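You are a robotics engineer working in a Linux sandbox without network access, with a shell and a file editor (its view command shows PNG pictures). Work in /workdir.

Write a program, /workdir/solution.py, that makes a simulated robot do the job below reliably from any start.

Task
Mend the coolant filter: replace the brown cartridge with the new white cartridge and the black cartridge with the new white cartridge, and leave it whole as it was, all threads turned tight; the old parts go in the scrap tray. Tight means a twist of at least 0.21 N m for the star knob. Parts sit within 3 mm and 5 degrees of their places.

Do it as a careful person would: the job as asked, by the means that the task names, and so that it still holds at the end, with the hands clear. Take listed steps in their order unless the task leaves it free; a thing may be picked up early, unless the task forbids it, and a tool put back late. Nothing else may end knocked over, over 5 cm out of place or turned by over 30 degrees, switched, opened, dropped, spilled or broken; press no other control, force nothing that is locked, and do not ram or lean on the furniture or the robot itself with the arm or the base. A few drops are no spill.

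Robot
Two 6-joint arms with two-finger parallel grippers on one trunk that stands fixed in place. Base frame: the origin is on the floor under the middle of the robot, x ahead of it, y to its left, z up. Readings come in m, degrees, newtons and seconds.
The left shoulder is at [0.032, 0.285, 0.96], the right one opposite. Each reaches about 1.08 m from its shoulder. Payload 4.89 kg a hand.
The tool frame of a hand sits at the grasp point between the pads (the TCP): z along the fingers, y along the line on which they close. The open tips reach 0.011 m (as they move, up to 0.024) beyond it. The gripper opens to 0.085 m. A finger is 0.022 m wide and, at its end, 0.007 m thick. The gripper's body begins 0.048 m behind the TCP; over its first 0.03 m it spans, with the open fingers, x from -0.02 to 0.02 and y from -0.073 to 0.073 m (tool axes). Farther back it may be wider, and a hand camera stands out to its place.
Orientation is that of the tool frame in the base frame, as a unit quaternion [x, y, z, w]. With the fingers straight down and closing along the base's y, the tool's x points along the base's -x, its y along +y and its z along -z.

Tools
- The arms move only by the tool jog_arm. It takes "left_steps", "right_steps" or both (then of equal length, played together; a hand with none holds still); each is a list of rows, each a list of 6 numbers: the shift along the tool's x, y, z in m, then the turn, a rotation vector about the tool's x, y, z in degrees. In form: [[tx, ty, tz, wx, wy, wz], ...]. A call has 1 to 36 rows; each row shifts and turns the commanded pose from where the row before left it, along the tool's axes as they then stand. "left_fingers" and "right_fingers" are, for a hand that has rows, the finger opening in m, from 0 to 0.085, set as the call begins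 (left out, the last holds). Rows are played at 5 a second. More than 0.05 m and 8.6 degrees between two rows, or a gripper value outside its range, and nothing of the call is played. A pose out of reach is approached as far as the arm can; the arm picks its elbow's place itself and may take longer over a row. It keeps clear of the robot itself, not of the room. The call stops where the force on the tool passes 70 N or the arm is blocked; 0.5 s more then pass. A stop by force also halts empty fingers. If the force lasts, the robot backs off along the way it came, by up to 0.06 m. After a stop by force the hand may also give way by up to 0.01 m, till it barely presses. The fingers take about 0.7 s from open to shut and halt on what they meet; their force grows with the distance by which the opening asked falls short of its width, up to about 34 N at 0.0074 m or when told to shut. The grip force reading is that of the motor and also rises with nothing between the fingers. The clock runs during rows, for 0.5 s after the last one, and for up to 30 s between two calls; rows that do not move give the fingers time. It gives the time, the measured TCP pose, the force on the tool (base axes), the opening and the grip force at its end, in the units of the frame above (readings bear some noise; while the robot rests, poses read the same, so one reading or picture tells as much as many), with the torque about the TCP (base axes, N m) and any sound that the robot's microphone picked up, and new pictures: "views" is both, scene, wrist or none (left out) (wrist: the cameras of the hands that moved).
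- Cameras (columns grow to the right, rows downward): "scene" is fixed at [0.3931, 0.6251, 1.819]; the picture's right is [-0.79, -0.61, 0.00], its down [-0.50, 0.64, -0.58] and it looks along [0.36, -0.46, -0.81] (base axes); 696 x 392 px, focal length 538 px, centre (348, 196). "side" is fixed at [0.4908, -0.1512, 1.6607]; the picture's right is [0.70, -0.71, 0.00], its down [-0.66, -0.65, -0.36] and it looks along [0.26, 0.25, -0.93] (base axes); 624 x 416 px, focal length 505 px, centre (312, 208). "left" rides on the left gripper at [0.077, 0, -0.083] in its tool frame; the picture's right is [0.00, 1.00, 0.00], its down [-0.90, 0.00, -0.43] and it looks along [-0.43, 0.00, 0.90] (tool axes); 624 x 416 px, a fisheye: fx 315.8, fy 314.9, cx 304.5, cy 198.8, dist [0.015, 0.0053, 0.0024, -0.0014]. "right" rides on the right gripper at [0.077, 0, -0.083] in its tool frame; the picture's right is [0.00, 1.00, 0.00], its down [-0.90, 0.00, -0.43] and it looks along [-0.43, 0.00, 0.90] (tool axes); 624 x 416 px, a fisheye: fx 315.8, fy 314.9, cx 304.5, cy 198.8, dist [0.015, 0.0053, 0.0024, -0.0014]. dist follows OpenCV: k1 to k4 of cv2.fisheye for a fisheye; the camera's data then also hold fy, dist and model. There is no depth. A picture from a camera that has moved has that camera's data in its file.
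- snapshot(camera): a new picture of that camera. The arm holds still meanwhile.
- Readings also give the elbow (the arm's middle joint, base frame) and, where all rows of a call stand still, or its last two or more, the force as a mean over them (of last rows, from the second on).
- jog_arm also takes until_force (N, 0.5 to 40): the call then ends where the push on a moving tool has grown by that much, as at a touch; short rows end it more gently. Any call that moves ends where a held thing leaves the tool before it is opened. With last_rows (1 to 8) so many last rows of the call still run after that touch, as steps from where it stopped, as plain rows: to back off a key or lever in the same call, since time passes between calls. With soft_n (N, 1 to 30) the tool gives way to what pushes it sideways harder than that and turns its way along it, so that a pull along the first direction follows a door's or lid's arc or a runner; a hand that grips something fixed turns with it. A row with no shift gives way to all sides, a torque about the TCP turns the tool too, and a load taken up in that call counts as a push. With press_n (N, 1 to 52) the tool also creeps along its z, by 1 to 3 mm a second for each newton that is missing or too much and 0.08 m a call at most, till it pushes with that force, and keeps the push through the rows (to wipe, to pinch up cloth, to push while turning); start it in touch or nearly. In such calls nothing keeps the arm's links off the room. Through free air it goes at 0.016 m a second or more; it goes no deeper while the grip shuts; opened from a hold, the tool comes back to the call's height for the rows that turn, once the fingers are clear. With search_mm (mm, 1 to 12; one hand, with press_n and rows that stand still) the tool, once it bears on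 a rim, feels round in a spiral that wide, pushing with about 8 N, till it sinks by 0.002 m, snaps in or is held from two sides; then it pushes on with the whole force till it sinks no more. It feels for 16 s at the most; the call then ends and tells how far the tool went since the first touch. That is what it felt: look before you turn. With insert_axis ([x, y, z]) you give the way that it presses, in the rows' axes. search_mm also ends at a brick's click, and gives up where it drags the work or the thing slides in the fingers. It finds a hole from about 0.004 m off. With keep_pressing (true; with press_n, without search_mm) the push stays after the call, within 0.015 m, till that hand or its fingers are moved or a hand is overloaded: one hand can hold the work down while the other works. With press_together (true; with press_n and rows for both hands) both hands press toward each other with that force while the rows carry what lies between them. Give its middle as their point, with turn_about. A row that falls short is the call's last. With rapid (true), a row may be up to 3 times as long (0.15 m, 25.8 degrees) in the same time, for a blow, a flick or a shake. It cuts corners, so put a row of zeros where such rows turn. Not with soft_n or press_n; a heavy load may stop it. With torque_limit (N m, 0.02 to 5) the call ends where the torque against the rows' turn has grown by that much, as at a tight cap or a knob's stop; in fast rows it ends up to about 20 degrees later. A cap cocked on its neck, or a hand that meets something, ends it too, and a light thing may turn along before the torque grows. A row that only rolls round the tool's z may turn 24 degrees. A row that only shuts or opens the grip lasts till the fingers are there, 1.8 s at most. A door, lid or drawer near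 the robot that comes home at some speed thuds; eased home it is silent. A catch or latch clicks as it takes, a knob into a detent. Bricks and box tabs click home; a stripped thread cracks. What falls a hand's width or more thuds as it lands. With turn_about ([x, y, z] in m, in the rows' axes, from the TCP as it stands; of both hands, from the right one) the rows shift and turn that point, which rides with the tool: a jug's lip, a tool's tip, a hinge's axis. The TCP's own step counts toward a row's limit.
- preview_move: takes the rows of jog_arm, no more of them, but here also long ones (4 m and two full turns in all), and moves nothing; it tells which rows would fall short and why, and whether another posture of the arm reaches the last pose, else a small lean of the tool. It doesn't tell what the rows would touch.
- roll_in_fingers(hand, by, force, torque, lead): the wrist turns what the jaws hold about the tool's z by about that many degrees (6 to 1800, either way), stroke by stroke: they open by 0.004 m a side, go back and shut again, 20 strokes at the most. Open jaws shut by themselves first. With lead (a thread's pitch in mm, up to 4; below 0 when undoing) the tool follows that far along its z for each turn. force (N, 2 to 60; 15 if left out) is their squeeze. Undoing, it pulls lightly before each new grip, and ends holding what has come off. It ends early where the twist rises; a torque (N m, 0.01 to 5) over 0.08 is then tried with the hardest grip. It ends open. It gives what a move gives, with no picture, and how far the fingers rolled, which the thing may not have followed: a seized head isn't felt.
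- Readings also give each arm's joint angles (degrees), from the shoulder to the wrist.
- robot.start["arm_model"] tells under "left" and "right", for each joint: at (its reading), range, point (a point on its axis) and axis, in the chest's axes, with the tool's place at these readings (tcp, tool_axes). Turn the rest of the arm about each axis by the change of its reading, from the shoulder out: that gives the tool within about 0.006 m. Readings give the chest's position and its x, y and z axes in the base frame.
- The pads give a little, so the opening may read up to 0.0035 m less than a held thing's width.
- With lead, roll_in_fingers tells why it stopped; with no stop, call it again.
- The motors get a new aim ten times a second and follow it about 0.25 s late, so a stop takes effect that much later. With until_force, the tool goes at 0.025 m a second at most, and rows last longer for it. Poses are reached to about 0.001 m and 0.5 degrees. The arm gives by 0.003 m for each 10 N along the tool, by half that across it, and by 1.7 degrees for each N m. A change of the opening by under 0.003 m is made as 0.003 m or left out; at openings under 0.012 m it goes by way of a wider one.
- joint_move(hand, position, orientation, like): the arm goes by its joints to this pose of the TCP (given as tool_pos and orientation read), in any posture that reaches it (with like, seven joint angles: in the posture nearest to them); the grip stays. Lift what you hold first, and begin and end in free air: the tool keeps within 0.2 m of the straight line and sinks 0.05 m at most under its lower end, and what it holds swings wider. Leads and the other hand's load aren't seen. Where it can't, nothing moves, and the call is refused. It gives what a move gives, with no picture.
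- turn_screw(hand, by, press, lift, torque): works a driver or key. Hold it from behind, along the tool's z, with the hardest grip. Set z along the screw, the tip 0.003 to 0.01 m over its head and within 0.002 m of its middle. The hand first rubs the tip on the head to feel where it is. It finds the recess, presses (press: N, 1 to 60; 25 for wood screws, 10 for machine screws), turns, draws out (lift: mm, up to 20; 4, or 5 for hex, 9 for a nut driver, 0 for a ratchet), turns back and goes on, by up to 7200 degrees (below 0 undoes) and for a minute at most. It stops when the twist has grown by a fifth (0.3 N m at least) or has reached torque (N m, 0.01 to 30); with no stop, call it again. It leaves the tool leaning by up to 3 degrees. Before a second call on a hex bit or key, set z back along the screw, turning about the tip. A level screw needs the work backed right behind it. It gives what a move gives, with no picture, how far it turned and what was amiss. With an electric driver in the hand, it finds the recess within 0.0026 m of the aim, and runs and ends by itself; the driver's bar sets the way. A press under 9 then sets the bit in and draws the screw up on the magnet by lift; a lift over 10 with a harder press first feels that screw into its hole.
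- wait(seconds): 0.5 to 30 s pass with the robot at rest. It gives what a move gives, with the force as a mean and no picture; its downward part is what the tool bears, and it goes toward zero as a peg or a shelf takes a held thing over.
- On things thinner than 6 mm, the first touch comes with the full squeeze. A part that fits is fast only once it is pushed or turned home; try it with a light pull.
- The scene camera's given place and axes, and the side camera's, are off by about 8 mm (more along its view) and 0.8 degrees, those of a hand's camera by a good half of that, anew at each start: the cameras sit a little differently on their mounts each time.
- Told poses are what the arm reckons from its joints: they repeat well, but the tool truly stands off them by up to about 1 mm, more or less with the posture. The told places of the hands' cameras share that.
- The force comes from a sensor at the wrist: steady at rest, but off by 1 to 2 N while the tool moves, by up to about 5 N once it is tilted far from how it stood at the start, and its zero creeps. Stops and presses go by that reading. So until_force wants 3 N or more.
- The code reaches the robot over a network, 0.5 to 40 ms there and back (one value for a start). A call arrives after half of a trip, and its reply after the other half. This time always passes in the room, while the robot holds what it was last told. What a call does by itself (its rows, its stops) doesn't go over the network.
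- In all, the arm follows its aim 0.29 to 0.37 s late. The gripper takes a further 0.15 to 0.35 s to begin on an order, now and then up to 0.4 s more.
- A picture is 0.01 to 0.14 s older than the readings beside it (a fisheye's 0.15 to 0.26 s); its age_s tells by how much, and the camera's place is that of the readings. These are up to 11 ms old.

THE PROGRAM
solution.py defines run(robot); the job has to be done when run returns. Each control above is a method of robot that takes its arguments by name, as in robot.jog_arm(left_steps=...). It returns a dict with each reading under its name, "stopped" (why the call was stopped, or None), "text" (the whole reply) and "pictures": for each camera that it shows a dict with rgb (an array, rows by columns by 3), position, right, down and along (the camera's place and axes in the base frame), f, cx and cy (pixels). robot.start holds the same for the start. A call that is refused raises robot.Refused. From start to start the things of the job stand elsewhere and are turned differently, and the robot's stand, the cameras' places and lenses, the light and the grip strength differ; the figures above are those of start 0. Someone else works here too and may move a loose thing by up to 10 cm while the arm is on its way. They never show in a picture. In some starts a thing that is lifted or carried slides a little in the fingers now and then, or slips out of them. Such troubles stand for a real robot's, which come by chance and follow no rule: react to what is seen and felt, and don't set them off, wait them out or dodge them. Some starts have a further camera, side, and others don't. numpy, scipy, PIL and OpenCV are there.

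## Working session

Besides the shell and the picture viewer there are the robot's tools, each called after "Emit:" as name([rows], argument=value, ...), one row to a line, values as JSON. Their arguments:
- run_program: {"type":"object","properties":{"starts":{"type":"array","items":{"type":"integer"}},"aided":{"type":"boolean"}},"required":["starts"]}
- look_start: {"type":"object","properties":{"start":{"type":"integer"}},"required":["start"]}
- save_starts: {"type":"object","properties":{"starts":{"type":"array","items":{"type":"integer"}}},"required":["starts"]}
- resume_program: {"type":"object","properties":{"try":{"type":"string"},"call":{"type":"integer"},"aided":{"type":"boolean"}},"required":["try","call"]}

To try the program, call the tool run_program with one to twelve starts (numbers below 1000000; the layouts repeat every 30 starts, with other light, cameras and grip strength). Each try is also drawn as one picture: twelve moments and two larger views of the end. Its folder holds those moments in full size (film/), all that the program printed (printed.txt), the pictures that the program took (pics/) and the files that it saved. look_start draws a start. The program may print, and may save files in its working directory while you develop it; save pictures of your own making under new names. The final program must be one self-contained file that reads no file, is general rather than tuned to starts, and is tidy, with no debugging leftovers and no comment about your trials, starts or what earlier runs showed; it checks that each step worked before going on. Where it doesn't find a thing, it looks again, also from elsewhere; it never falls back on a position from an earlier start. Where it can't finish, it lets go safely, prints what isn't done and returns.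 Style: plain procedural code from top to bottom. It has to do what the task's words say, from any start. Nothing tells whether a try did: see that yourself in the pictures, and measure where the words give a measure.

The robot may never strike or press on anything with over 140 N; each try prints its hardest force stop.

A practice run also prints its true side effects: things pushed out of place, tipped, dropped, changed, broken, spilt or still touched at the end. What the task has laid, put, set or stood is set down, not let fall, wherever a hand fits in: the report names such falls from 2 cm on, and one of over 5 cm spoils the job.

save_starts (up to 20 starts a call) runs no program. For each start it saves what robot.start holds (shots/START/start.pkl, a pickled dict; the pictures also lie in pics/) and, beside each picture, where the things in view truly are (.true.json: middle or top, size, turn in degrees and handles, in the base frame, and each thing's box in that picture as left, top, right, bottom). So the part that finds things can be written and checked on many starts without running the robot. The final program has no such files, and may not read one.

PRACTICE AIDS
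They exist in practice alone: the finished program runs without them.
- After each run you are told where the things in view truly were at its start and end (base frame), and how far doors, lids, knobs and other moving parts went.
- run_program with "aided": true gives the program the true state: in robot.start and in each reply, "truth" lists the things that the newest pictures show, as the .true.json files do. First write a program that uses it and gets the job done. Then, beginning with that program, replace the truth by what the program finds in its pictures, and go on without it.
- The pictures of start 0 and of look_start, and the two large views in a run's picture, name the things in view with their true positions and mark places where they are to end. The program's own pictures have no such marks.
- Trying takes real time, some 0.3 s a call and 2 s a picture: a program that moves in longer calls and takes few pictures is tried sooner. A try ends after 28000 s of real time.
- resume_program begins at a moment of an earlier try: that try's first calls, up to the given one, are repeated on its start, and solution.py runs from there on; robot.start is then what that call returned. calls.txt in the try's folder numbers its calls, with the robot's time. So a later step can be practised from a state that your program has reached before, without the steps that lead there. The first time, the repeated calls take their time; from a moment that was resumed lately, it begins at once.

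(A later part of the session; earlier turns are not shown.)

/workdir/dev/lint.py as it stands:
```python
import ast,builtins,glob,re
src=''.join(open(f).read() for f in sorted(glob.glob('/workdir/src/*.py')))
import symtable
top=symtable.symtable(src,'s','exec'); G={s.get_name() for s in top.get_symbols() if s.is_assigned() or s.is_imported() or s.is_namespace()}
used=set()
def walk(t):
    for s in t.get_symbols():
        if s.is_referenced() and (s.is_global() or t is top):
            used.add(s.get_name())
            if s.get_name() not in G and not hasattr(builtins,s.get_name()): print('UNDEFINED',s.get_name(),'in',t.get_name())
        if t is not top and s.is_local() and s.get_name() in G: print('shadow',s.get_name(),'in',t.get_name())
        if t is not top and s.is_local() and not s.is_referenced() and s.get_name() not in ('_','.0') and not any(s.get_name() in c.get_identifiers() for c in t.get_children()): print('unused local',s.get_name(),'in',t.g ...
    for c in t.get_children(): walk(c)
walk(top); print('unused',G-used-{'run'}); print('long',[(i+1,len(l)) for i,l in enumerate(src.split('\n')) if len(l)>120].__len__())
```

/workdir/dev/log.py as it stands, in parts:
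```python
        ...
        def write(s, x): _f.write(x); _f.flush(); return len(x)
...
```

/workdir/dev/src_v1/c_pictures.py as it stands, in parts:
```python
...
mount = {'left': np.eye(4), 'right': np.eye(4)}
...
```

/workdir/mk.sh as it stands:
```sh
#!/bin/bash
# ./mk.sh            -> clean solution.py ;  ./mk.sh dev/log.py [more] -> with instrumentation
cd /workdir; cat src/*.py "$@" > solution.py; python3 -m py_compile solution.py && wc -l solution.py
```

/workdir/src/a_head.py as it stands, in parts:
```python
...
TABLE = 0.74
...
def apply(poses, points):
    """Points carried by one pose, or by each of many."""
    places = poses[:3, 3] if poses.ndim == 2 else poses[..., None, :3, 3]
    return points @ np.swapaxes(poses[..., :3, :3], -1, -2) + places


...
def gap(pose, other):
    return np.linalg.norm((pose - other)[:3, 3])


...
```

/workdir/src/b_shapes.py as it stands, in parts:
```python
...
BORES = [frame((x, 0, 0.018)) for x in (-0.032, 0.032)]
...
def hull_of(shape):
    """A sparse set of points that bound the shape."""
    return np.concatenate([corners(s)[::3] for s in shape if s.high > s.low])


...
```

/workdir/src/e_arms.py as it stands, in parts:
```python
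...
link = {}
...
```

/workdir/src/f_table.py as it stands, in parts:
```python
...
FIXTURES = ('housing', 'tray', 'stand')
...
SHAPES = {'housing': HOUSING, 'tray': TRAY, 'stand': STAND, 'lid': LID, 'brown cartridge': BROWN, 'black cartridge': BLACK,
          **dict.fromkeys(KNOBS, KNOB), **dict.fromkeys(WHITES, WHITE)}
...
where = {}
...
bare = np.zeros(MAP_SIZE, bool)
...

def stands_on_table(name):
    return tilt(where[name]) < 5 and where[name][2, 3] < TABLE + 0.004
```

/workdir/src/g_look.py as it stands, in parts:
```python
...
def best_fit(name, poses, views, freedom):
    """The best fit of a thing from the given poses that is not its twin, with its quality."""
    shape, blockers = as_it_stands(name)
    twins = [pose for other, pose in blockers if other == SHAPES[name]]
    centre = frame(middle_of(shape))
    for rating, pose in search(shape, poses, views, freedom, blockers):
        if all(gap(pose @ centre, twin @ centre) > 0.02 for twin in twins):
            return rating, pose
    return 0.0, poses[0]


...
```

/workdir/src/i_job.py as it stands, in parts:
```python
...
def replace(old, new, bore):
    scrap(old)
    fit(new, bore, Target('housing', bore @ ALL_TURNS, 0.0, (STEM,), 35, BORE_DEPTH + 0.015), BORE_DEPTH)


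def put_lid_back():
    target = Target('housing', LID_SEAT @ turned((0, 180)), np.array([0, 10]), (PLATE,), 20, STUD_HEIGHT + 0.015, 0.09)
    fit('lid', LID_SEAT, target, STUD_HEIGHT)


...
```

```bash
cd /workdir && cat dev/log.py dev/lib.py dev/t7.py dev/x1.py; ls runs | tail -20; cat runs/017_start10/log.txt | tail -60
```

```text
# ---- DEV instrumentation
import pickle as _pk, time as _time, functools as _ft, traceback as _tb
_D = {'n': 0, 'depth': 0, 'calls': 0}
def _t(): return f"{link['reply'].get('t', 0):6.1f} c{_D['calls']} " + '.' * _D['depth']
def _ps(p): return f"[{p[0,3]:.4f} {p[1,3]:.4f} {p[2,3]:.4f} y{heading(p):.1f} t{tilt(p):.1f}]"
def _s(a):
    if isinstance(a, np.ndarray): return _ps(a) if a.shape == (4, 4) else (str(a.round(4)) if a.size < 7 else f'<{len(a)}>')
    if isinstance(a, Hold): return f'{a.hand[0]}:{a.grip.width}:{_ps(a.pose)}'
    if isinstance(a, Target): return f'T:{a.base}:{len(a.poses)}'
    if isinstance(a, dict): return f"v{a.get('id')}"
    if isinstance(a, (list, tuple)): return '(' + ','.join(_s(x) for x in a[:3]) + ')' if not (len(a) and isinstance(a[0], (Solid, Grip))) else 'shape'
    if isinstance(a, float): return f'{a:.4f}'
    return '' if callable(a) else str(a)
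def _truth(name):
    key = {'first knob': 'knob', 'second knob': 'knob', WHITES[0]: 'white', WHITES[1]: 'white'}.get(name, name)
    ts = [t for t in _D.get('truth', []) if key in t['name'] and 'centre' in t]
    if not ts or name not in where: return ''
    m = apply(where[name], UP * {KNOB: 0.0155, LID: 0.013, HOUSING: 0.053, TRAY: 0.019, STAND: 0.009}.get(SHAPES[name], 0.041))
    t = min(ts, key=lambda t: np.linalg.norm(m - t['centre']))
    return f" ERR {((m - t['centre']) * 1000).round(1)} Ty{t['yaw']} Tt{t['tilt']}"
def _wrap(n, enter=False):
    f = globals()[n]
    def g(*a, **k):
        if enter: print(_t(), '>', n, *map(_s, a), flush=True); _D['depth'] += 1
        _D['q'] = []; t0 = _time.process_time()
        try: r = f(*a, **k)
        finally:
            if enter: _D['depth'] -= 1
        nm = a[0] if a and isinstance(a[0], str) and a[0] in SHAPES else None
        if not enter or r is not None and n != 'survey': print(_t(), '<' if enter else '', n, *([] if enter else [_s(x) for x in a[:2]]), '=', _s(r), (_ps(where[nm]) + _truth(nm)) if nm in where and n not in ('plan','best_fit') else '', 'q', *_D['q'][:4], f'cpu{_time.process_time() - t0:.1f}', flush=True)
        return r
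    globals()[n] = g
_q = quality
def quality(*a, **k):
    r = _q(*a, **k); _D.setdefault('q', []).append(f'{r:.2f}'); return r
_look = look
def look(hand):
    v = _look(hand); _D['n'] += 1; v['id'] = _D['n']; r = link['reply']; _D['truth'] = r.get('truth', [])
    _pk.dump({**r, 'where': dict(where), 'mount': dict(mount)}, open(f"v{_D['n']:03d}.pkl", 'wb'))
    return v
_play = play
def play(hand, rows, fingers=None, **o):
    w0 = reading(hand, 'gripper_width'); r = _play(hand, rows, fingers, **o); _D['calls'] += (len(rows) + 35) // 36; R = link['reply']
    extra = [l for l in R['text'].split('\n') if not l.startswith(('left', 'right', 'chest', 't:', 'stopped', 'truth', 'pic', 'taken')) and l.strip() and 'views' not in o]
    if r or extra or (o and 'views' not in o) or _D.get('loud'):
        print(_t(), hand[0], len(rows), {k: v for k, v in o.items() if k != 'insert_axis'}, _ps(tool(hand)), 'F', reading(hand, 'force'), 'Tz', reading(hand, 'ft_torque')[2], 'w', reading(hand, 'gripper_width'), (r or '')[:100], *[e[:200] for e in extra], flush=True)
    return r
_pull = pull
def pull(hand): _D['calls'] += 1; return _pull(hand)
for _n in 'survey calibrate inspect find take carry set_down put_on_table take_off scrap fit screw_on insert is_seated tighten run_up run_down'.split(): _wrap(_n, True)
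for _n in 'confirm best_fit plan grip_as_seen pull lower lift_clear'.split(): _wrap(_n)
_run = run
def run(robot):
    import sys, io
    class Tee(io.TextIOBase):
        def write(s, x): _f.write(x); _f.flush(); return len(x)
    _f = open('log.txt', 'w'); old = sys.stdout; sys.stdout = Tee()
    try: _run(robot)
    except Exception: _tb.print_exc(file=sys.stdout); old.write(_tb.format_exc()[-500:])
    finally: sys.stdout = old
    L = open('log.txt').read().split('\n')
    print(*[l[:110] for l in L if l and not l.lstrip()[:1].isdigit()][-6:], sep=' | ')
import pickle,glob,time,sys
for f in sorted(glob.glob('/workdir/src/*.py')): exec(compile(open(f).read(),f,'exec'))
from PIL import Image
np.set_printoptions(suppress=True,precision=3,linewidth=170)
def load(f):
    d=pickle.load(open(f,'rb')); h=list(d['pictures'])[0]
    T=np.eye(4); T[:3,:3]=Rotation.from_quat(d[h+'_orientation']).as_matrix(); T[:3,3]=d[h+'_tool_pos']
    v=make_view(h,d['pictures'][h],T,d[h+'_gripper_width']); v['truth']=d.get('truth',[]); v['tool']=T; v['name']=f
    return v
def tp(t): return frame([*t['centre'][:2],t['foot_top_z'][0]],[0,0,t['yaw']])
def tr(v,n): return [tp(t) for t in v['truth'] if n in t['name'] and 'centre' in t]
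def draw(v,items,sc=3,crop=None,others=()):
    im=np.clip(255*(v['rgb']/255.)**0.75,0,255).astype(np.uint8); im=cv2.resize(im,None,fx=sc,fy=sc,interpolation=cv2.INTER_CUBIC)
    m=cv2.resize(v['clear'],None,fx=sc,fy=sc); e=cv2.Canny((m>0.5).astype(np.uint8)*255,50,100); im[e>0]=(255,255,0)
    allp=[]
    for i,(s,p) in enumerate(items):
        P,N=seen_edges(v,s,p,[o for j,o in enumerate(items) if j!=i and o[0] is not TRAY]+list(others))
        if len(P)==0: continue
        px=project(v,apply(p,P)); o,w=match_edges(v,px,N,2); allp.append(px)
        for q,a,b in zip(px,o,w): cv2.circle(im,tuple(int(round(c*16)) for c in (q+0.5)*sc-0.5),16,(0,255,0) if abs(a)<0.8 and b>0.2 else (255,0,0),-1,cv2.LINE_AA,4)
    if crop and allp:
        a=np.concatenate(allp); lo=np.maximum(a.min(0)-crop,0); hi=a.max(0)+crop
        im=im[int(lo[1]*sc):int(hi[1]*sc),int(lo[0]*sc):int(hi[0]*sc)]
    return im
def sheet(ims,cols,cell,out='/workdir/v/a.png'):
    W=Image.new('RGB',(cell[0]*cols,cell[1]*((len(ims)+cols-1)//cols)))
    for i,im in enumerate(ims):
        im=Image.fromarray(im); s=min(cell[0]/im.width,cell[1]/im.height); W.paste(im.resize((int(im.width*s),int(im.height*s)),Image.LANCZOS),(i%cols*cell[0],i//cols*cell[1]))
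    W.save(out)
exec(open('/workdir/dev/lib.py').read())
def state(f):
    d=pickle.load(open(f,'rb')); where.clear(); where.update(d['where']); mount.update(d['mount'])
def tpose(t,shape,flip=0):
    p=frame(turn=(t['yaw']+flip)*UP)@frame(turn=(0,t['tilt'],0)); p[:3,3]=np.array(t['centre'])-p[:3,:3]@middle_of(shape); return p
if __name__=='__main__':
  ims=[]
  for run,ids,name in (('016_start1',(21,22,23),'brown cartridge'),('016_start14',None,'black cartridge')):
    if ids is None:
        import re; L=open(f'runs/{run}/log.txt').read(); ids=[int(x) for x in re.search(r'> find black.*?\(v(\d+),v(\d+),v(\d+)\)',L,re.S).groups()]
    fs=[f'runs/{run}/v{i:03d}.pkl' for i in ids]; state(fs[0]); V=[load(f) for f in fs]
    t=[t for v in V for t in v['truth'] if name in t['name'] and 'centre' in t][0]; print(t)
    for v in V:
        ims.append(draw(v,[(TRAY,where['tray'])],3,15))
  sheet(ims,3,(520,400))

def run(robot):
    link.update(robot=robot, reply=robot.start)
    hand = 'right'
    def st(tag):
        print(tag, f"z{tool(hand)[2,3]:.4f} roll{wrist_roll(hand):.0f}", 'w', reading(hand,'gripper_width'), 'F', reading(hand,'force'), 'Tz', reading(hand,'ft_torque')[2], (link['reply']['stopped'] or '')[:30])
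    def tw(deg, rise=0.0, pause=0, pace=12, **o):
        n = max(1, int(np.ceil(abs(deg)/pace)))
        return _play(hand, [STILL]*pause + [[0,0,-rise/n,0,0,-float(deg)/n]]*n, **o)
    st('start'); z0 = tool(hand)[2,3]; turned = 0
    for k in range(12):
        r0 = wrist_roll(hand); a = r0 + 150
        s = tw(-a, -PITCH*a/360, pause=4, fingers=0.0, torque_limit=0.15); st(f'fwd{k}')
        turned += r0 - wrist_roll(hand)
        if s: break
        if k == 0:
            shift(hand, 0.003*UP); rest(); print('pull', reading(hand,'mean force')); shift(hand, -0.003*UP)
        tw(300, z0 + 0.003 - PITCH*turned/360 - tool(hand)[2,3], pause=3, pace=23.5, fingers=0.046)
    print('turned', turned)
    out = []
    for k in range(10):
        tw(-3); out.append((round(wrist_roll(hand)), reading(hand,'ft_torque')[2]))
        if out[-1][1] > 0.36: break
    print(out)
    set_fingers(hand, 0.046); rest(); st('open'); set_fingers(hand, 0.0); st('shut'); out = []
    for k in range(14):
        tw(2); out.append((round(wrist_roll(hand)), reading(hand,'ft_torque')[2]))
    print(out)
    set_fingers(hand, 0.046); shift(hand, 0.05*UP)
013_start3
014_start0
014_start3
015_start3
016_start1
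016_start10
016_start12
016_start14
016_start20
016_start26
016_start28
016_start29
016_start5
016_start7
017_start1
017_start10
017_start26
017_start28
017_start29
017_start5
 341.5 c164 . < take = True [0.6651 0.1123 0.7575 y-32.8 t0.0] ERR [ 0.1 -0.7 -0.5] Ty-33.0 Tt0 q 0.61 cpu0.3
 345.5 c165 . r 17 {'until_force': 8} [0.6654 0.1123 0.9309 y-153.0 t179.7] F [0.3, -0.8, -1.4] Tz -0.02 w 0.0156 
 345.5 c165 .  lift_clear brown cartridge r:0.016:[-0.0000 -0.0000 0.0902 y-120.0 t180.0] = True [0.6657 0.1120 0.8407 y-33.0 t0.3] ERR [ 0.5 -0.9 82.7] Ty-33.0 Tt0 q cpu0.0
 345.5 c165 . > carry brown cartridge r:0.016:[-0.0000 -0.0000 0.0902 y-120.0 t180.0] T:tray:648
 345.5 c165 ..  plan brown cartridge T:tray:648 = (r:0.016:[-0.0000 -0.0000 0.0902 y-120.0 t180.0],[0.6189 -0.1196 0.7460 y-45.0 t0.0])  q cpu0.0
 349.9 c167 ..  grip_as_seen brown cartridge r:0.016:[-0.0000 -0.0000 0.0902 y-120.0 t180.0] = r:0.016:[0.0002 0.0004 0.0922 y-120.0 t179.6] [0.6194 -0.1202 0.7841 y-44.8 t0.5] ERR [-1.  -0.2  0.1] Ty-42.0 Tt0 q 0.61 0.60 0.55 0.23 cpu0.1
 349.9 c167 ..  confirm tray (v19) = True [0.6640 -0.1486 0.7400 y-13.9 t0.0] ERR [ 0.  -0.6  0. ] Ty-104.0 Tt0 q 0.52 cpu0.1
 349.9 c167 . < carry = (r:0.016:[0.0002 0.0004 0.0922 y-120.0 t179.6],[0.6190 -0.1186 0.7460 y-45.0 t0.0]) [0.6194 -0.1202 0.7841 y-44.8 t0.5] ERR [-1.  -0.2  0.1] Ty-42.0 Tt0 q 0.52 cpu0.3
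 349.9 c167 . > set_down brown cartridge r:0.016:[0.0002 0.0004 0.0922 y-120.0 t179.6] [0.6190 -0.1186 0.7460 y-45.0 t0.0]
 355.2 c172 .. r 10 {'until_force': 4} [0.6194 -0.1180 0.8392 y-164.7 t179.4] F [0.4, 0.3, 1.1] Tz 0.03 w 0.0156 stopped in row 4 (right hand): the force on the tool changed by as much as was asked; the commanded 
 355.2 c172 ..  lower right 0.0260 = 0.0143  q cpu0.0
 358.4 c175 ..  confirm tray (v20) = True [0.6644 -0.1487 0.7400 y-13.8 t0.0] ERR [-0.6 -0.7  0. ] Ty-104.0 Tt0 q 0.51 cpu0.1
 358.4 c175 ..  confirm brown cartridge (v20) = True [0.6186 -0.1182 0.7456 y-44.2 t0.0] ERR [-0.4 -0.2 -0.4] Ty-42.0 Tt0 q 0.73 cpu0.1
 358.4 c175  > fit first white cartridge [-0.0320 0.0000 0.0180 y0.0 t0.0] T:housing:24 0.0640
 358.4 c175 .  plan first white cartridge T:housing:24 = (l:0.016:[-0.0000 0.0000 0.0902 y150.0 t180.0],[0.6651 0.1125 0.7580 y12.1 t0.0])  q cpu0.1
 358.4 c175 . > take first white cartridge l:0.016:[-0.0000 0.0000 0.0902 y150.0 t180.0]
 364.3 c178 ..  confirm stand (v21) = True [0.7281 0.3119 0.7400 y26.3 t0.0] ERR [-0.9 -1.1  0. ] Ty-64.0 Tt0 q 0.68 cpu0.1
 364.3 c178 ..  confirm first white cartridge (v21) = True [0.6939 0.2951 0.7466 y26.2 t0.0] ERR [-1.1 -1.9 -0.4] Ty-64.0 Tt0 q 0.67 cpu0.1
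 370.9 c184 .. l 6 {'until_force': 6} [0.6942 0.2952 0.8368 y176.3 t179.7] F [1.2, 0.4, 0.1] Tz 0.05 w 0.0405 
 372.3 c185 . < take = True [0.6939 0.2951 0.7466 y26.2 t0.0] ERR [-1.1 -1.9 -0.4] Ty-64.0 Tt0 q 0.67 cpu0.3
 373.6 c186 . l 3 {'until_force': 8} [0.6942 0.2953 0.8502 y176.3 t179.6] F [0.4, 0.4, -0.9] Tz 0.04 w 0.016 
 373.6 c186 .  lift_clear first white cartridge l:0.016:[-0.0000 0.0000 0.0902 y150.0 t180.0] = True [0.6937 0.2951 0.7600 y26.3 t0.4] ERR [-1.1 -1.8 13. ] Ty-64.0 Tt0 q cpu0.0
 373.6 c186 . > carry first white cartridge l:0.016:[-0.0000 0.0000 0.0902 y150.0 t180.0] T:housing:24
 373.6 c186 ..  plan first white cartridge T:housing:24 = (l:0.016:[-0.0000 0.0000 0.0902 y150.0 t180.0],[0.6651 0.1125 0.7580 y12.1 t0.0])  q cpu0.0
 377.9 c188 ..  grip_as_seen first white cartridge l:0.016:[-0.0000 0.0000 0.0902 y150.0 t180.0] = l:0.016:[0.0005 0.0005 0.0894 y150.0 t179.4] [0.6646 0.1116 0.8382 y12.2 t0.6] ERR [-0.8 -1.3 -0.8] Ty-78.0 Tt1 q 0.56 0.49 0.27 0.27 cpu0.1
 377.9 c188 ..  confirm housing (v22) = True [0.6913 0.0945 0.7400 y-32.8 t0.0] ERR [-0.7 -1.5  0. ] Ty-33.0 Tt0 q 0.64 cpu0.1
 377.9 c188 . < carry = (l:0.016:[0.0005 0.0005 0.0894 y150.0 t179.4],[0.6644 0.1118 0.7580 y12.2 t0.0]) [0.6646 0.1116 0.8382 y12.2 t0.6] ERR [-0.8 -1.3 -0.8] Ty-78.0 Tt1 q 0.64 cpu0.3
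 377.9 c188 . > insert l:0.016:[0.0005 0.0005 0.0894 y150.0 t179.4] [0.6644 0.1118 0.7580 y12.2 t0.0] 0.0640
 386.4 c193 .. l 19 {'until_force': 4} [0.6642 0.1123 0.8474 y162.1 t179.8] F [1.3, 0.4, 1.5] Tz 0.03 w 0.0156 stopped in row 19 (left hand): the force on the tool changed by as much as was asked; the commanded 
 386.4 c193 ..  lower left 0.0740 = 0.0038  q cpu0.0
 386.4 c193 . < insert = True  q cpu0.0
 388.7 c195 . > is_seated first white cartridge [-0.0320 0.0000 0.0180 y0.0 t0.0] left
 389.6 c196 ..  confirm housing (v23) = True [0.6914 0.0945 0.7400 y-32.8 t0.0] ERR [-0.6 -1.5  0. ] Ty-33.0 Tt0 q 0.65 cpu0.1
 389.6 c196 . < is_seated = True [0.6646 0.1117 0.7562 y12.3 t0.2] ERR [-0.3 -1.4 -1.8] Ty-78.0 Tt0 q 0.65 0.44 cpu0.3
 389.6 c196  > scrap black cartridge
 389.6 c196 .  plan black cartridge T:tray:312 = (r:0.016:[-0.0000 -0.0000 0.0902 y-120.0 t180.0],[0.7094 -0.1337 0.7460 y-45.0 t0.0])  q cpu0.5
 389.6 c196 . > take black cartridge r:0.016:[-0.0000 -0.0000 0.0902 y-120.0 t180.0]
 397.1 c199 ..  confirm housing (v24) = True [0.6922 0.0953 0.7400 y-32.9 t0.0] ERR [ 0.2 -0.7  0. ] Ty-33.0 Tt0 q 0.59 cpu0.1
 397.1 c199 ..  confirm black cartridge (v24) = True [0.7182 0.0776 0.7583 y-32.9 t0.0] ERR [-0.8 -0.4  0.3] Ty-33.0 Tt0 q 0.60 cpu0.0
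 403.4 c205 .. r 6 {'until_force': 6} [0.7178 0.0773 0.8485 y-152.8 t179.7] F [0.5, -0.5, 0.4] Tz 0.0 w 0.0394 
 404.9 c206 . < take = True [0.7182 0.0776 0.7583 y-32.9 t0.0] ERR [-0.8 -0.4  0.3] Ty-33.0 Tt0 q 0.60 cpu0.3
 408.9 c207 . r 17 {'until_force': 8} [0.7178 0.0772 0.9317 y-152.8 t179.7] F [0.9, -0.8, -0.9] Tz -0.01 w 0.016 
 408.9 c207 .  lift_clear black cartridge r:0.016:[-0.0000 -0.0000 0.0902 y-120.0 t180.0] = True [0.7182 0.0771 0.8415 y-32.8 t0.3] ERR [-1.  -0.8 83.5] Ty-33.0 Tt0 q cpu0.0
 408.9 c207 . > carry black cartridge r:0.016:[-0.0000 -0.0000 0.0902 y-120.0 t180.0] T:tray:312
 408.9 c207 ..  plan black cartridge T:tray:312 = (r:0.016:[-0.0000 -0.0000 0.0902 y-120.0 t180.0],[0.7094 -0.1337 0.7460 y-45.0 t0.0])  q cpu0.0
 410.8 c208 .. r 13 {} [0.7111 -0.0640 0.9284 y-160.7 t179.7] F [0.8, -0.1, 0.4] Tz 0.0 w 0.0 stopped in row 7 (right hand): the held thing left the tool; the commanded pose is now the measured  heard: thud
The black cartridge has slipped out of the fingers.
 413.4 c210 .. > find black cartridge
 424.8 c216 ...  confirm housing (v25,v26,v27) = True [0.6923 0.0953 0.7400 y-32.8 t0.0] ERR [ 0.3 -0.7  0. ] Ty-33.0 Tt0 q 0.51 cpu0.3
 424.8 c216 ...  confirm tray (v25,v26,v27) = True [0.6649 -0.1489 0.7400 y-13.8 t0.0] ERR [-0.1 -0.9  0. ] Ty-104.0 Tt0 q 0.57 cpu0.2
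 424.8 c216 ...  best_fit black cartridge <137757> = (0.7043,[0.7156 -0.0108 0.8043 y59.2 t179.6])  q 0.66 0.70 0.53 0.22 cpu4.1
 424.8 c216 ... > inspect black cartridge [0.7156 -0.0108 0.8043 y59.2 t179.6]
 439.9 c220 ....  best_fit black cartridge <2000> = (0.6637,[0.7151 -0.0102 0.8041 y60.7 t179.5])  q 0.66 0.66 cpu0.8
 439.9 c220 ....  best_fit black cartridge <2000> = (0.6369,[0.7156 -0.0102 0.7383 y59.1 t0.3])  q 0.64 cpu0.2
 439.9 c220 ... < inspect = True [0.7151 -0.0102 0.8041 y60.7 t179.5] ERR [ -0.5  -0.3 -17.9] Ty-38.0 Tt0 q 0.64 cpu1.3
 439.9 c220 .  plan black cartridge T:tray:35 = None  q cpu0.2
 439.9 c220 . > put_on_table black cartridge
 439.9 c220 ..  plan black cartridge T:None:1820 = None  q cpu0.4
 439.9 c220 ..  plan black cartridge T:None:824 = None  q cpu0.3
Stopped: there is no way to take the black cartridge to a free place. Not done: replace the black cartridge, put the lid back, tighten the first knob, tighten the second knob.
```

```bash
cd /workdir && python3 - <<'E'
import re
p='src/i_job.py'; s=open(p).read()
s=s.replace("np.array([0, 10])","np.array([0.0, 10.0])")
s=s.replace("""    link.update(robot=robot, reply=robot.start)
""","""    link.update(robot=robot, reply=robot.start)
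    for memory in (where, kept_clear, out_at_work):
        memory.clear()
    bare.fill(False)
    mount.update(left=np.eye(4), right=np.eye(4))
""")
open(p,'w').write(s)
p='src/f_table.py'; s=open(p).read()
s=s.replace('''def stands_on_table(name):''','''def buried(name, pose):
    """Whether a pose would put a part well below the table top, or below the bottom of a bore."""
    lowest = min(apply(pose, hull_of(SHAPES[name])), key=lambda point: point[2])
    floors = [where['housing'] @ bore for bore in BORES]
    return lowest[2] + 0.009 < max([TABLE] + [f[2, 3] for f in floors if np.linalg.norm(f[:2, 3] - lowest[:2]) < 0.025])


def stands_on_table(name):''')
open(p,'w').write(s)
p='src/g_look.py'; s=open(p).read()
s=s.replace('''        if all(gap(pose @ centre, twin @ centre) > 0.02 for twin in twins):
''','''        if name in FIXTURES or not (buried(name, pose) or any(gap(pose @ centre, twin @ centre) < 0.02 for twin in twins)):
''').replace("that is not its twin, with its quality","that is possible and not its twin, with its quality")
open(p,'w').write(s)
E
for s in 1 5 26 28 29; do echo "== $s"; grep -E "search_mm|slipped|> find|= None|= False|heard" runs/017_start$s/log.txt | cut -c1-230; tail -20 runs/017_start$s/log.txt | grep -E "^ *[0-9]" | tail -1 | cut -c1-100; done
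```

```text
== 1
== 5
 472.6 c236 .. l 3 {'press_n': 6, 'search_mm': 3} [0.8834 0.0529 0.8486 y141.8 t177.7] F [7.5, -2.5, 1.0] Tz 0.04 w 0.0161  the left tool went since the first touch: [-0.0011, 0.0008, -0.0001]
== 26
 467.4 c227 .. l 3 {'press_n': 6, 'search_mm': 3} [0.8857 -0.0998 0.8501 y146.3 t161.5] F [0.7, 2.4, 1.2] Tz 0.01 w 0.0156  the left tool went since the first touch: [-0.0012, -0.0008, -0.0003]
== 28
The lid has slipped out of the fingers.
 341.1 c161 ... > find lid
 351.8 c167 ....  confirm housing (v16,v17,v18) = False [0.7955 0.0104 0.7400 y-65.0 t0.0] ERR [-1.5 -0.6 -0. ] Ty-65.0 Tt0 q 0.25 0.17 0.16 0.11 cpu5.6
 532.7 c239 .. l 3 {'press_n': 6, 'search_mm': 3} [0.8073 -0.0170 0.8475 y146.0 t177.1] F [5.7, -3.3, -2.1] Tz -0.02 w 0.016  the left tool went since the first touch: [-0.0024, 0.0007, 0.0002]
== 29
```

```bash
cd /workdir && grep -B7 -A8 "search_mm" runs/017_start5/log.txt | cut -c1-250; echo; grep -B4 -A8 "search_mm" runs/017_start26/log.txt | cut -c1-250; echo;  grep -B8 -A22 "slipped" runs/017_start28/log.txt | cut -c1-250
```

```text
 439.8 c227 ..  plan second white cartridge T:housing:24 = (l:0.016:[-0.0006 0.0000 0.0905 y180.0 t178.0],[0.8860 0.0520 0.7580 y-40.1 t0.0])  q cpu0.0
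 444.9 c229 ..  grip_as_seen second white cartridge l:0.016:[-0.0006 0.0000 0.0905 y180.0 t178.0] = l:0.016:[-0.0004 -0.0013 0.0912 y180.0 t177.9] [0.8855 0.0522 0.8366 y-39.9 t0.8] ERR [ 0.9  0.6 -1.4] Ty-130.0 Tt1 q 0.40 0.39 0.30 0.21 cpu0.1
 444.9 c229 ..  confirm housing (v28) = True [0.8913 0.0848 0.7400 y79.7 t0.0] ERR [ 1.3  0.8 -0. ] Ty-100.0 Tt0 q 0.55 cpu0.1
 444.9 c229 . < carry = (l:0.016:[-0.0004 -0.0013 0.0912 y180.0 t177.9],[0.8856 0.0533 0.7580 y-40.3 t0.0]) [0.8855 0.0522 0.8366 y-39.9 t0.8] ERR [ 0.9  0.6 -1.4] Ty-130.0 Tt1 q 0.55 cpu0.3
 444.9 c229 . > insert l:0.016:[-0.0004 -0.0013 0.0912 y180.0 t177.9] [0.8856 0.0533 0.7580 y-40.3 t0.0] 0.0640
 452.2 c235 .. l 19 {'until_force': 4} [0.8844 0.0516 0.8729 y139.6 t177.9] F [0.1, -1.1, -1.0] Tz 0.04 w 0.0161 stopped in row 11 (left hand): the force on the tool changed by as much as was asked; the commanded 
 452.2 c235 ..  lower left 0.0740 = 0.0284  q cpu0.0
 472.6 c236 .. l 3 {'press_n': 6, 'search_mm': 3} [0.8834 0.0529 0.8486 y141.8 t177.7] F [7.5, -2.5, 1.0] Tz 0.04 w 0.0161  the left tool went since the first touch: [-0.0011, 0.0008, -0.0001]
 474.3 c237 .. l 7 {'until_force': 4} [0.8834 0.0529 0.8486 y141.8 t177.7] F [4.8, -1.8, -1.5] Tz 0.03 w 0.0161 stopped in row 6 (left hand): the force on the tool changed by as much as was asked; the commanded p
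 474.3 c237 ..  lower left 0.0040 = 0.0040  q cpu0.0
 474.3 c237 . < insert = True  q cpu0.0
 477.2 c239 . > is_seated second white cartridge [-0.0320 0.0000 0.0180 y0.0 t0.0] left
 478.0 c240 ..  confirm housing (v29) = True [0.8914 0.0845 0.7400 y79.8 t0.0] ERR [1.4 0.5 0. ] Ty-100.0 Tt0 q 0.53 cpu0.1
 478.0 c240 . < is_seated = True [0.8858 0.0529 0.7563 y-40.1 t0.1] ERR [ 0.9  0.9 -1.7] Ty-127.0 Tt0 q 0.53 0.51 cpu0.3
 478.0 c240  > fit lid [0.0000 0.0000 0.0820 y0.0 t0.0] T:housing:2 0.0240
Traceback (most recent call last):

 440.5 c220 . < carry = (l:0.016:[-0.0054 0.0002 0.0919 y164.7 t161.0],[0.8924 -0.1023 0.7580 y-21.3 t0.0]) [0.8916 -0.1024 0.8385 y-21.3 t1.1] ERR [0.4 1.4 0.5] Ty-111.0 Tt1 q 0.53 cpu0.3
 440.5 c220 . > insert l:0.016:[-0.0054 0.0002 0.0919 y164.7 t161.0] [0.8924 -0.1023 0.7580 y-21.3 t0.0] 0.0640
 448.6 c226 .. l 19 {'until_force': 4} [0.8869 -0.0988 0.8584 y143.4 t160.8] F [-1.5, -0.7, -2.3] Tz -0.03 w 0.016 stopped in row 15 (left hand): the force on the tool changed by as much as was asked; the commanded 
 448.6 c226 ..  lower left 0.0740 = 0.0127  q cpu0.0
 467.4 c227 .. l 3 {'press_n': 6, 'search_mm': 3} [0.8857 -0.0998 0.8501 y146.3 t161.5] F [0.7, 2.4, 1.2] Tz 0.01 w 0.0156  the left tool went since the first touch: [-0.0012, -0.0008, -0.0003]
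 469.2 c228 .. l 7 {'until_force': 4} [0.8857 -0.0997 0.8502 y146.3 t161.4] F [0.5, 1.0, 0.3] Tz 0.0 w 0.0156 stopped in row 6 (left hand): the force on the tool changed by as much as was asked; the commanded p
 469.2 c228 ..  lower left 0.0042 = 0.0043  q cpu0.0
 469.2 c228 . < insert = True  q cpu0.0
 471.8 c230 . > is_seated second white cartridge [0.0320 0.0000 0.0180 y0.0 t0.0] left
 472.6 c231 ..  confirm housing (v30) = True [0.8722 -0.0769 0.7400 y-51.3 t0.0] ERR [1.2 0.1 0. ] Ty-51.0 Tt0 q 0.49 cpu0.1
 472.6 c231 . < is_seated = True [0.8921 -0.1019 0.7573 y-21.3 t0.2] ERR [ 0.9  0.1 -0.7] Ty-109.0 Tt0 q 0.49 0.67 cpu0.3
 472.6 c231  > fit lid [0.0000 0.0000 0.0820 y0.0 t0.0] T:housing:2 0.0240
Traceback (most recent call last):

 323.7 c150 ...  confirm lid (v15) = True [0.7956 0.0103 0.8220 y-65.1 t0.0] ERR [-1.4 -0.7 -0. ] Ty-65.0 Tt0 q 0.62 cpu0.1
 330.6 c156 ... l 6 {'until_force': 6} [0.7956 0.0105 0.8422 y114.5 t179.8] F [1.0, 0.0, -0.7] Tz -0.01 w 0.0784 
 332.7 c157 .. < take = True [0.7956 0.0103 0.8220 y-65.1 t0.0] ERR [-1.4 -0.7 -0. ] Ty-65.0 Tt0 q 0.62 cpu0.4
 334.6 c158 .. l 6 {'until_force': 8} [0.7960 0.0112 0.8680 y114.7 t179.9] F [0.8, 0.2, -4.6] Tz -0.02 w 0.0579 
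 334.6 c158 ..  lift_clear lid l:0.058:[-0.0000 0.0000 0.0205 y180.0 t180.0] = True [0.7960 0.0112 0.8475 y-65.3 t0.1] ERR [-1.   0.2 25.5] Ty-65.0 Tt0 q cpu0.0
 334.6 c158 .. > carry lid l:0.058:[-0.0000 0.0000 0.0205 y180.0 t180.0] T:None:384
 334.6 c158 ...  plan lid T:None:384 = (l:0.058:[-0.0000 0.0000 0.0205 y180.0 t180.0],[0.8968 0.1114 0.7400 y-60.0 t0.0])  q cpu0.0
 338.3 c159 ... l 14 {} [0.8964 0.1112 0.7800 y119.7 t179.8] F [0.8, -0.1, -0.5] Tz -0.01 w 0.0477 stopped in row 14 (left hand): the held thing left the tool; the commanded pose is now the measured 
The lid has slipped out of the fingers.
 341.1 c161 ... > find lid
 351.8 c167 ....  best_fit housing <59634> = (0.2479,[0.7959 0.0100 0.7403 y-65.0 t0.0])  q 0.25 0.17 0.16 0.11 cpu4.2
 351.8 c167 ....  confirm housing (v16,v17,v18) = False [0.7955 0.0104 0.7400 y-65.0 t0.0] ERR [-1.5 -0.6 -0. ] Ty-65.0 Tt0 q 0.25 0.17 0.16 0.11 cpu5.6
 351.8 c167 ....  confirm stand (v16,v17,v18) = True [0.9233 0.2728 0.7400 y-9.7 t0.0] ERR [-0.7 -0.2  0. ] Ty-100.0 Tt0 q 0.71 cpu0.2
 351.8 c167 ....  best_fit lid <848257> = (0.7545,[0.8974 0.1103 0.7475 y119.7 t177.9])  q 0.69 0.75 0.33 0.46 cpu11.7
 351.8 c167 .... > inspect lid [0.8974 0.1103 0.7475 y119.7 t177.9]
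 387.0 c171 .....  best_fit lid <2000> = (0.5749,[0.8975 0.1099 0.7493 y119.7 t179.5])  q 0.57 0.47 cpu0.8
 387.0 c171 .....  best_fit lid <2000> = (0.5850,[0.8968 0.1103 0.7402 y119.7 t0.7])  q 0.59 0.34 cpu0.3
 387.0 c171 .... < inspect = True [0.8968 0.1103 0.7402 y119.7 t0.7] ERR [-1.1 -0.7  0.2] Ty-60.0 Tt0 q 0.59 0.34 cpu1.5
 392.1 c173   confirm housing (v21) = True [0.7961 0.0102 0.7400 y-65.0 t0.0] ERR [-0.9 -0.8  0. ] Ty-65.0 Tt0 q 0.59 cpu0.1
 392.1 c173  > scrap brown cartridge
 392.1 c173 .  plan brown cartridge T:tray:628 = (r:0.016:[-0.0000 -0.0000 0.0902 y-120.0 t180.0],[0.8053 -0.1958 0.7460 y-75.0 t0.0])  q cpu1.2
 392.1 c173 . > take brown cartridge r:0.016:[-0.0000 -0.0000 0.0902 y-120.0 t180.0]
 402.7 c176 ..  confirm housing (v22) = True [0.7964 0.0113 0.7400 y-65.1 t0.0] ERR [-0.6  0.3  0. ] Ty-65.0 Tt0 q 0.56 cpu0.1
 402.7 c176 ..  confirm brown cartridge (v22) = True [0.7832 0.0405 0.7576 y-65.2 t0.0] ERR [-0.8  0.5 -0.4] Ty-65.0 Tt0 q 0.67 cpu0.1
 408.7 c181 .. r 6 {'until_force': 6} [0.7829 0.0408 0.8478 y174.8 t179.8] F [0.2, -0.3, -0.4] Tz 0.0 w 0.0403 
 410.2 c182 . < take = True [0.7832 0.0405 0.7576 y-65.2 t0.0] ERR [-0.8  0.5 -0.4] Ty-65.0 Tt0 q 0.67 cpu0.3
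 414.3 c183 . r 17 {'until_force': 8} [0.7832 0.0407 0.9314 y174.8 t179.8] F [0.1, -0.7, -1.9] Tz -0.01 w 0.0157 
 414.3 c183 .  lift_clear brown cartridge r:0.016:[-0.0000 -0.0000 0.0902 y-120.0 t180.0] = True [0.7828 0.0407 0.8412 y-65.2 t0.2] ERR [-1.   0.7 83.2] Ty-65.0 Tt0 q cpu0.0
 414.3 c183 . > carry brown cartridge r:0.016:[-0.0000 -0.0000 0.0902 y-120.0 t180.0] T:tray:628
 414.3 c183 ..  plan brown cartridge T:tray:628 = (r:0.016:[-0.0000 -0.0000 0.0902 y-120.0 t180.0],[0.8053 -0.1958 0.7460 y-75.0 t0.0])  q cpu0.0
 419.1 c185 ..  grip_as_seen brown cartridge r:0.016:[-0.0000 -0.0000 0.0902 y-120.0 t180.0] = r:0.016:[0.0002 -0.0001 0.0899 y-120.0 t179.4] [0.8057 -0.1964 0.7859 y-75.1 t0.8] ERR [-0.6  0.1 -0.1] Ty-75.0 Tt1 q 0.59 0.55 0.36 0.17 cpu0.1
```

```bash
cd /workdir && ./mk.sh dev/log.py && python3 dev/lint.py 2>&1 | grep -v "unused local" | head
```

```text
1454 solution.py
shadow x in slab
shadow x in pair
shadow run in rim
shadow tool in finger_mask
shadow x in finger_mask
shadow tool in make_view
shadow others in seen_edges
shadow line in match_edges
shadow middle in match_edges
shadow others in refine
```

Emit:
run_program(starts=[1,5,26,10], aided=true)

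```text
start 1: the program ran to its end; ended at 794 s after 341 calls; force stops 0; side effects: none; picture: runs/018_start1/film.png
truly, at the start (base frame, m): filter housing middle [0.868, 0.011, 0.793], turned -65.0 degrees; white cartridge middle [0.763, 0.295, 0.788], turned -121.0 degrees; white cartridge middle [0.828, 0.256, 0.788], turned -121.0 degrees; filter lid middle [0.868, 0.011, 0.835], turned -65.0 degrees; star knob middle [0.838, 0.076, 0.848], turned -65.0 degrees; star knob middle [0.898, -0.054, 0.848], turned -65.0 degrees; scrap tray top [0.855, -0.209, 0.746], turned -84.0 degrees; cartridge stand middle [0.796, 0.275, 0.749], turned -121.0 degrees; scrap tray middle [0.855, -0.209, 0.759], turned -84.0 degrees
truly, at the end (base frame, m): filter housing middle [0.867, 0.016, 0.793], turned -63.0 degrees; white cartridge middle [0.853, 0.045, 0.799], turned -139.0 degrees; white cartridge middle [0.882, -0.012, 0.799], turned -136.0 degrees; filter lid middle [0.867, 0.016, 0.835], turned -63.0 degrees; star knob middle [0.834, 0.081, 0.848], turned 37.0 degrees; star knob middle [0.899, -0.048, 0.848], turned 34.0 degrees; brown cartridge middle [0.9, -0.179, 0.787], turned -75.0 degrees; black cartridge middle [0.81, -0.194, 0.787], turned -75.0 degrees; scrap tray top [0.855, -0.209, 0.746], turned -84.0 degrees; blue hose plug middle [0.678, 0.51, 0.747], turned 170.0 degrees; yellow hose plug middle [0.706, 0.51, 0.747], turned 170.0 degrees; blue hose plug middle [0.734, 0.51, 0.747], turned 170.0 degrees; cartridge stand middle [0.796, 0.275, 0.749], turned -121.0 degrees; yellow hose plug middle [0.762, 0.51, 0.747], turned 170.0 degrees; blue hose plug middle [0.79, 0.51, 0.747], turned 170.0 degrees; yellow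 hose plug middle [0.818, 0.51, 0.747], turned 170.0 degrees
The filter is mended.

start 5: the program ran to its end; ended at 740 s after 337 calls; force stops 0; side effects: none; picture: runs/018_start5/film.png
truly, at the start (base frame, m): filter housing middle [0.891, 0.084, 0.793], turned -100.0 degrees; white cartridge middle [0.864, 0.333, 0.788], turned -117.0 degrees; white cartridge middle [0.932, 0.299, 0.788], turned -117.0 degrees; filter lid middle [0.891, 0.084, 0.835], turned -100.0 degrees; star knob middle [0.903, 0.155, 0.848], turned -100.0 degrees; star knob middle [0.878, 0.013, 0.848], turned -100.0 degrees; scrap tray top [0.909, -0.151, 0.746], turned -84.0 degrees
truly, at the end (base frame, m): filter housing middle [0.883, 0.082, 0.793], turned -104.0 degrees; white cartridge middle [0.891, 0.113, 0.799], turned -134.0 degrees; white cartridge middle [0.874, 0.051, 0.799], turned -135.0 degrees; filter lid middle [0.883, 0.082, 0.835], turned -105.0 degrees; star knob middle [0.901, 0.152, 0.848], turned -37.0 degrees; star knob middle [0.865, 0.012, 0.848], turned 7.0 degrees; brown cartridge middle [0.864, -0.135, 0.787], turned -121.0 degrees; black cartridge middle [0.955, -0.121, 0.787], turned -120.0 degrees; scrap tray top [0.909, -0.151, 0.746], turned -84.0 degrees; blue hose plug middle [0.728, 0.56, 0.747], turned 170.0 degrees; yellow hose plug middle [0.756, 0.56, 0.747], turned 170.0 degrees; blue hose plug middle [0.784, 0.56, 0.747], turned 170.0 degrees; yellow hose plug middle [0.812, 0.56, 0.747], turned 170.0 degrees
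The filter is mended.

start 26: the program ran to its end; ended at 750 s after 330 calls; force stops 0; side effects: none; picture: runs/018_start26/film.png
truly, at the start (base frame, m): filter housing middle [0.871, -0.077, 0.793], turned -51.0 degrees; white cartridge middle [0.833, 0.15, 0.788], turned -95.0 degrees; white cartridge middle [0.908, 0.143, 0.788], turned -95.0 degrees; filter lid middle [0.871, -0.077, 0.835], turned -51.0 degrees; star knob middle [0.826, -0.021, 0.848], turned -51.0 degrees; star knob middle [0.916, -0.134, 0.848], turned -51.0 degrees; scrap tray top [0.807, -0.279, 0.746], turned -96.0 degrees; scrap tray middle [0.807, -0.279, 0.759], turned -96.0 degrees; blue hose plug middle [0.678, 0.41, 0.747], turned 170.0 degrees; yellow hose plug middle [0.706, 0.41, 0.747], turned 170.0 degrees
truly, at the end (base frame, m): filter housing middle [0.871, -0.077, 0.793], turned -51.0 degrees; white cartridge middle [0.852, -0.053, 0.799], turned -111.0 degrees; white cartridge middle [0.892, -0.103, 0.799], turned -112.0 degrees; filter lid middle [0.871, -0.077, 0.835], turned -51.0 degrees; star knob middle [0.827, -0.021, 0.848], turned 75.0 degrees; star knob middle [0.916, -0.134, 0.848], turned 32.0 degrees; brown cartridge middle [0.762, -0.25, 0.787], turned -60.0 degrees; black cartridge middle [0.852, -0.265, 0.787], turned -61.0 degrees; scrap tray top [0.807, -0.279, 0.746], turned -96.0 degrees; blue hose plug middle [0.678, 0.41, 0.747], turned 170.0 degrees; yellow hose plug middle [0.706, 0.41, 0.747], turned 170.0 degrees; blue hose plug middle [0.734, 0.41, 0.747], turned 170.0 degrees; yellow hose plug middle [0.762, 0.41, 0.747], turned 170.0 degrees; blue hose plug middle [0.79, 0.41, 0.747], turned 170.0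 degrees; scrap tray middle [0.807, -0.279, 0.759], turned -96.0 degrees; yellow hose plug middle [0.818, 0.41, 0.747], turned 170.0 degrees
The filter is mended.

start 10: the program ran to its end; ended at 811 s after 338 calls; force stops 0; side effects: none; picture: runs/018_start10/film.png
truly, at the start (base frame, m): filter housing middle [0.692, 0.096, 0.793], turned -33.0 degrees; white cartridge middle [0.695, 0.297, 0.788], turned -64.0 degrees; white cartridge middle [0.763, 0.33, 0.788], turned -64.0 degrees; filter lid middle [0.692, 0.096, 0.835], turned -33.0 degrees; star knob middle [0.631, 0.135, 0.848], turned -33.0 degrees; star knob middle [0.753, 0.057, 0.848], turned -33.0 degrees; scrap tray top [0.664, -0.148, 0.746], turned -104.0 degrees; scrap tray middle [0.664, -0.148, 0.759], turned -104.0 degrees; cartridge stand middle [0.729, 0.313, 0.749], turned -64.0 degrees; blue hose plug middle [0.578, 0.56, 0.747], turned 170.0 degrees; yellow hose plug middle [0.606, 0.56, 0.747], turned 170.0 degrees; blue hose plug middle [0.634, 0.56, 0.747], turned 170.0 degrees; yellow hose plug middle [0.662, 0.56, 0.747], turned 170.0 degrees; blue hose plug middle [0.69, 0.56, 0.747], turned 170.0 degrees; yellow hose plug middle [0.718, 0.56, 0.747], turned 170.0 degrees; blue hose plug middle [0.746, 0.56, 0.747], turned 170.0 degrees
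truly, at the end (base frame, m): filter housing middle [0.692, 0.095, 0.793], turned -33.0 degrees; white cartridge middle [0.666, 0.113, 0.799], turned -78.0 degrees; white cartridge middle [0.719, 0.078, 0.799], turned -78.0 degrees; filter lid middle [0.692, 0.096, 0.835], turned -33.0 degrees; star knob middle [0.632, 0.134, 0.848], turned 65.0 degrees; star knob middle [0.753, 0.056, 0.848], turned 81.0 degrees; brown cartridge middle [0.607, -0.124, 0.787], turned -36.0 degrees; black cartridge middle [0.709, -0.134, 0.787], turned -59.0 degrees; scrap tray top [0.665, -0.148, 0.746], turned -104.0 degrees; cartridge stand middle [0.729, 0.313, 0.749], turned -64.0 degrees; blue hose plug middle [0.634, 0.56, 0.747], turned 170.0 degrees; yellow hose plug middle [0.662, 0.56, 0.747], turned 170.0 degrees; scrap tray middle [0.665, -0.148, 0.759], turned -104.0 degrees
The second knob has slipped out of the fingers. | The filter is mended.
```

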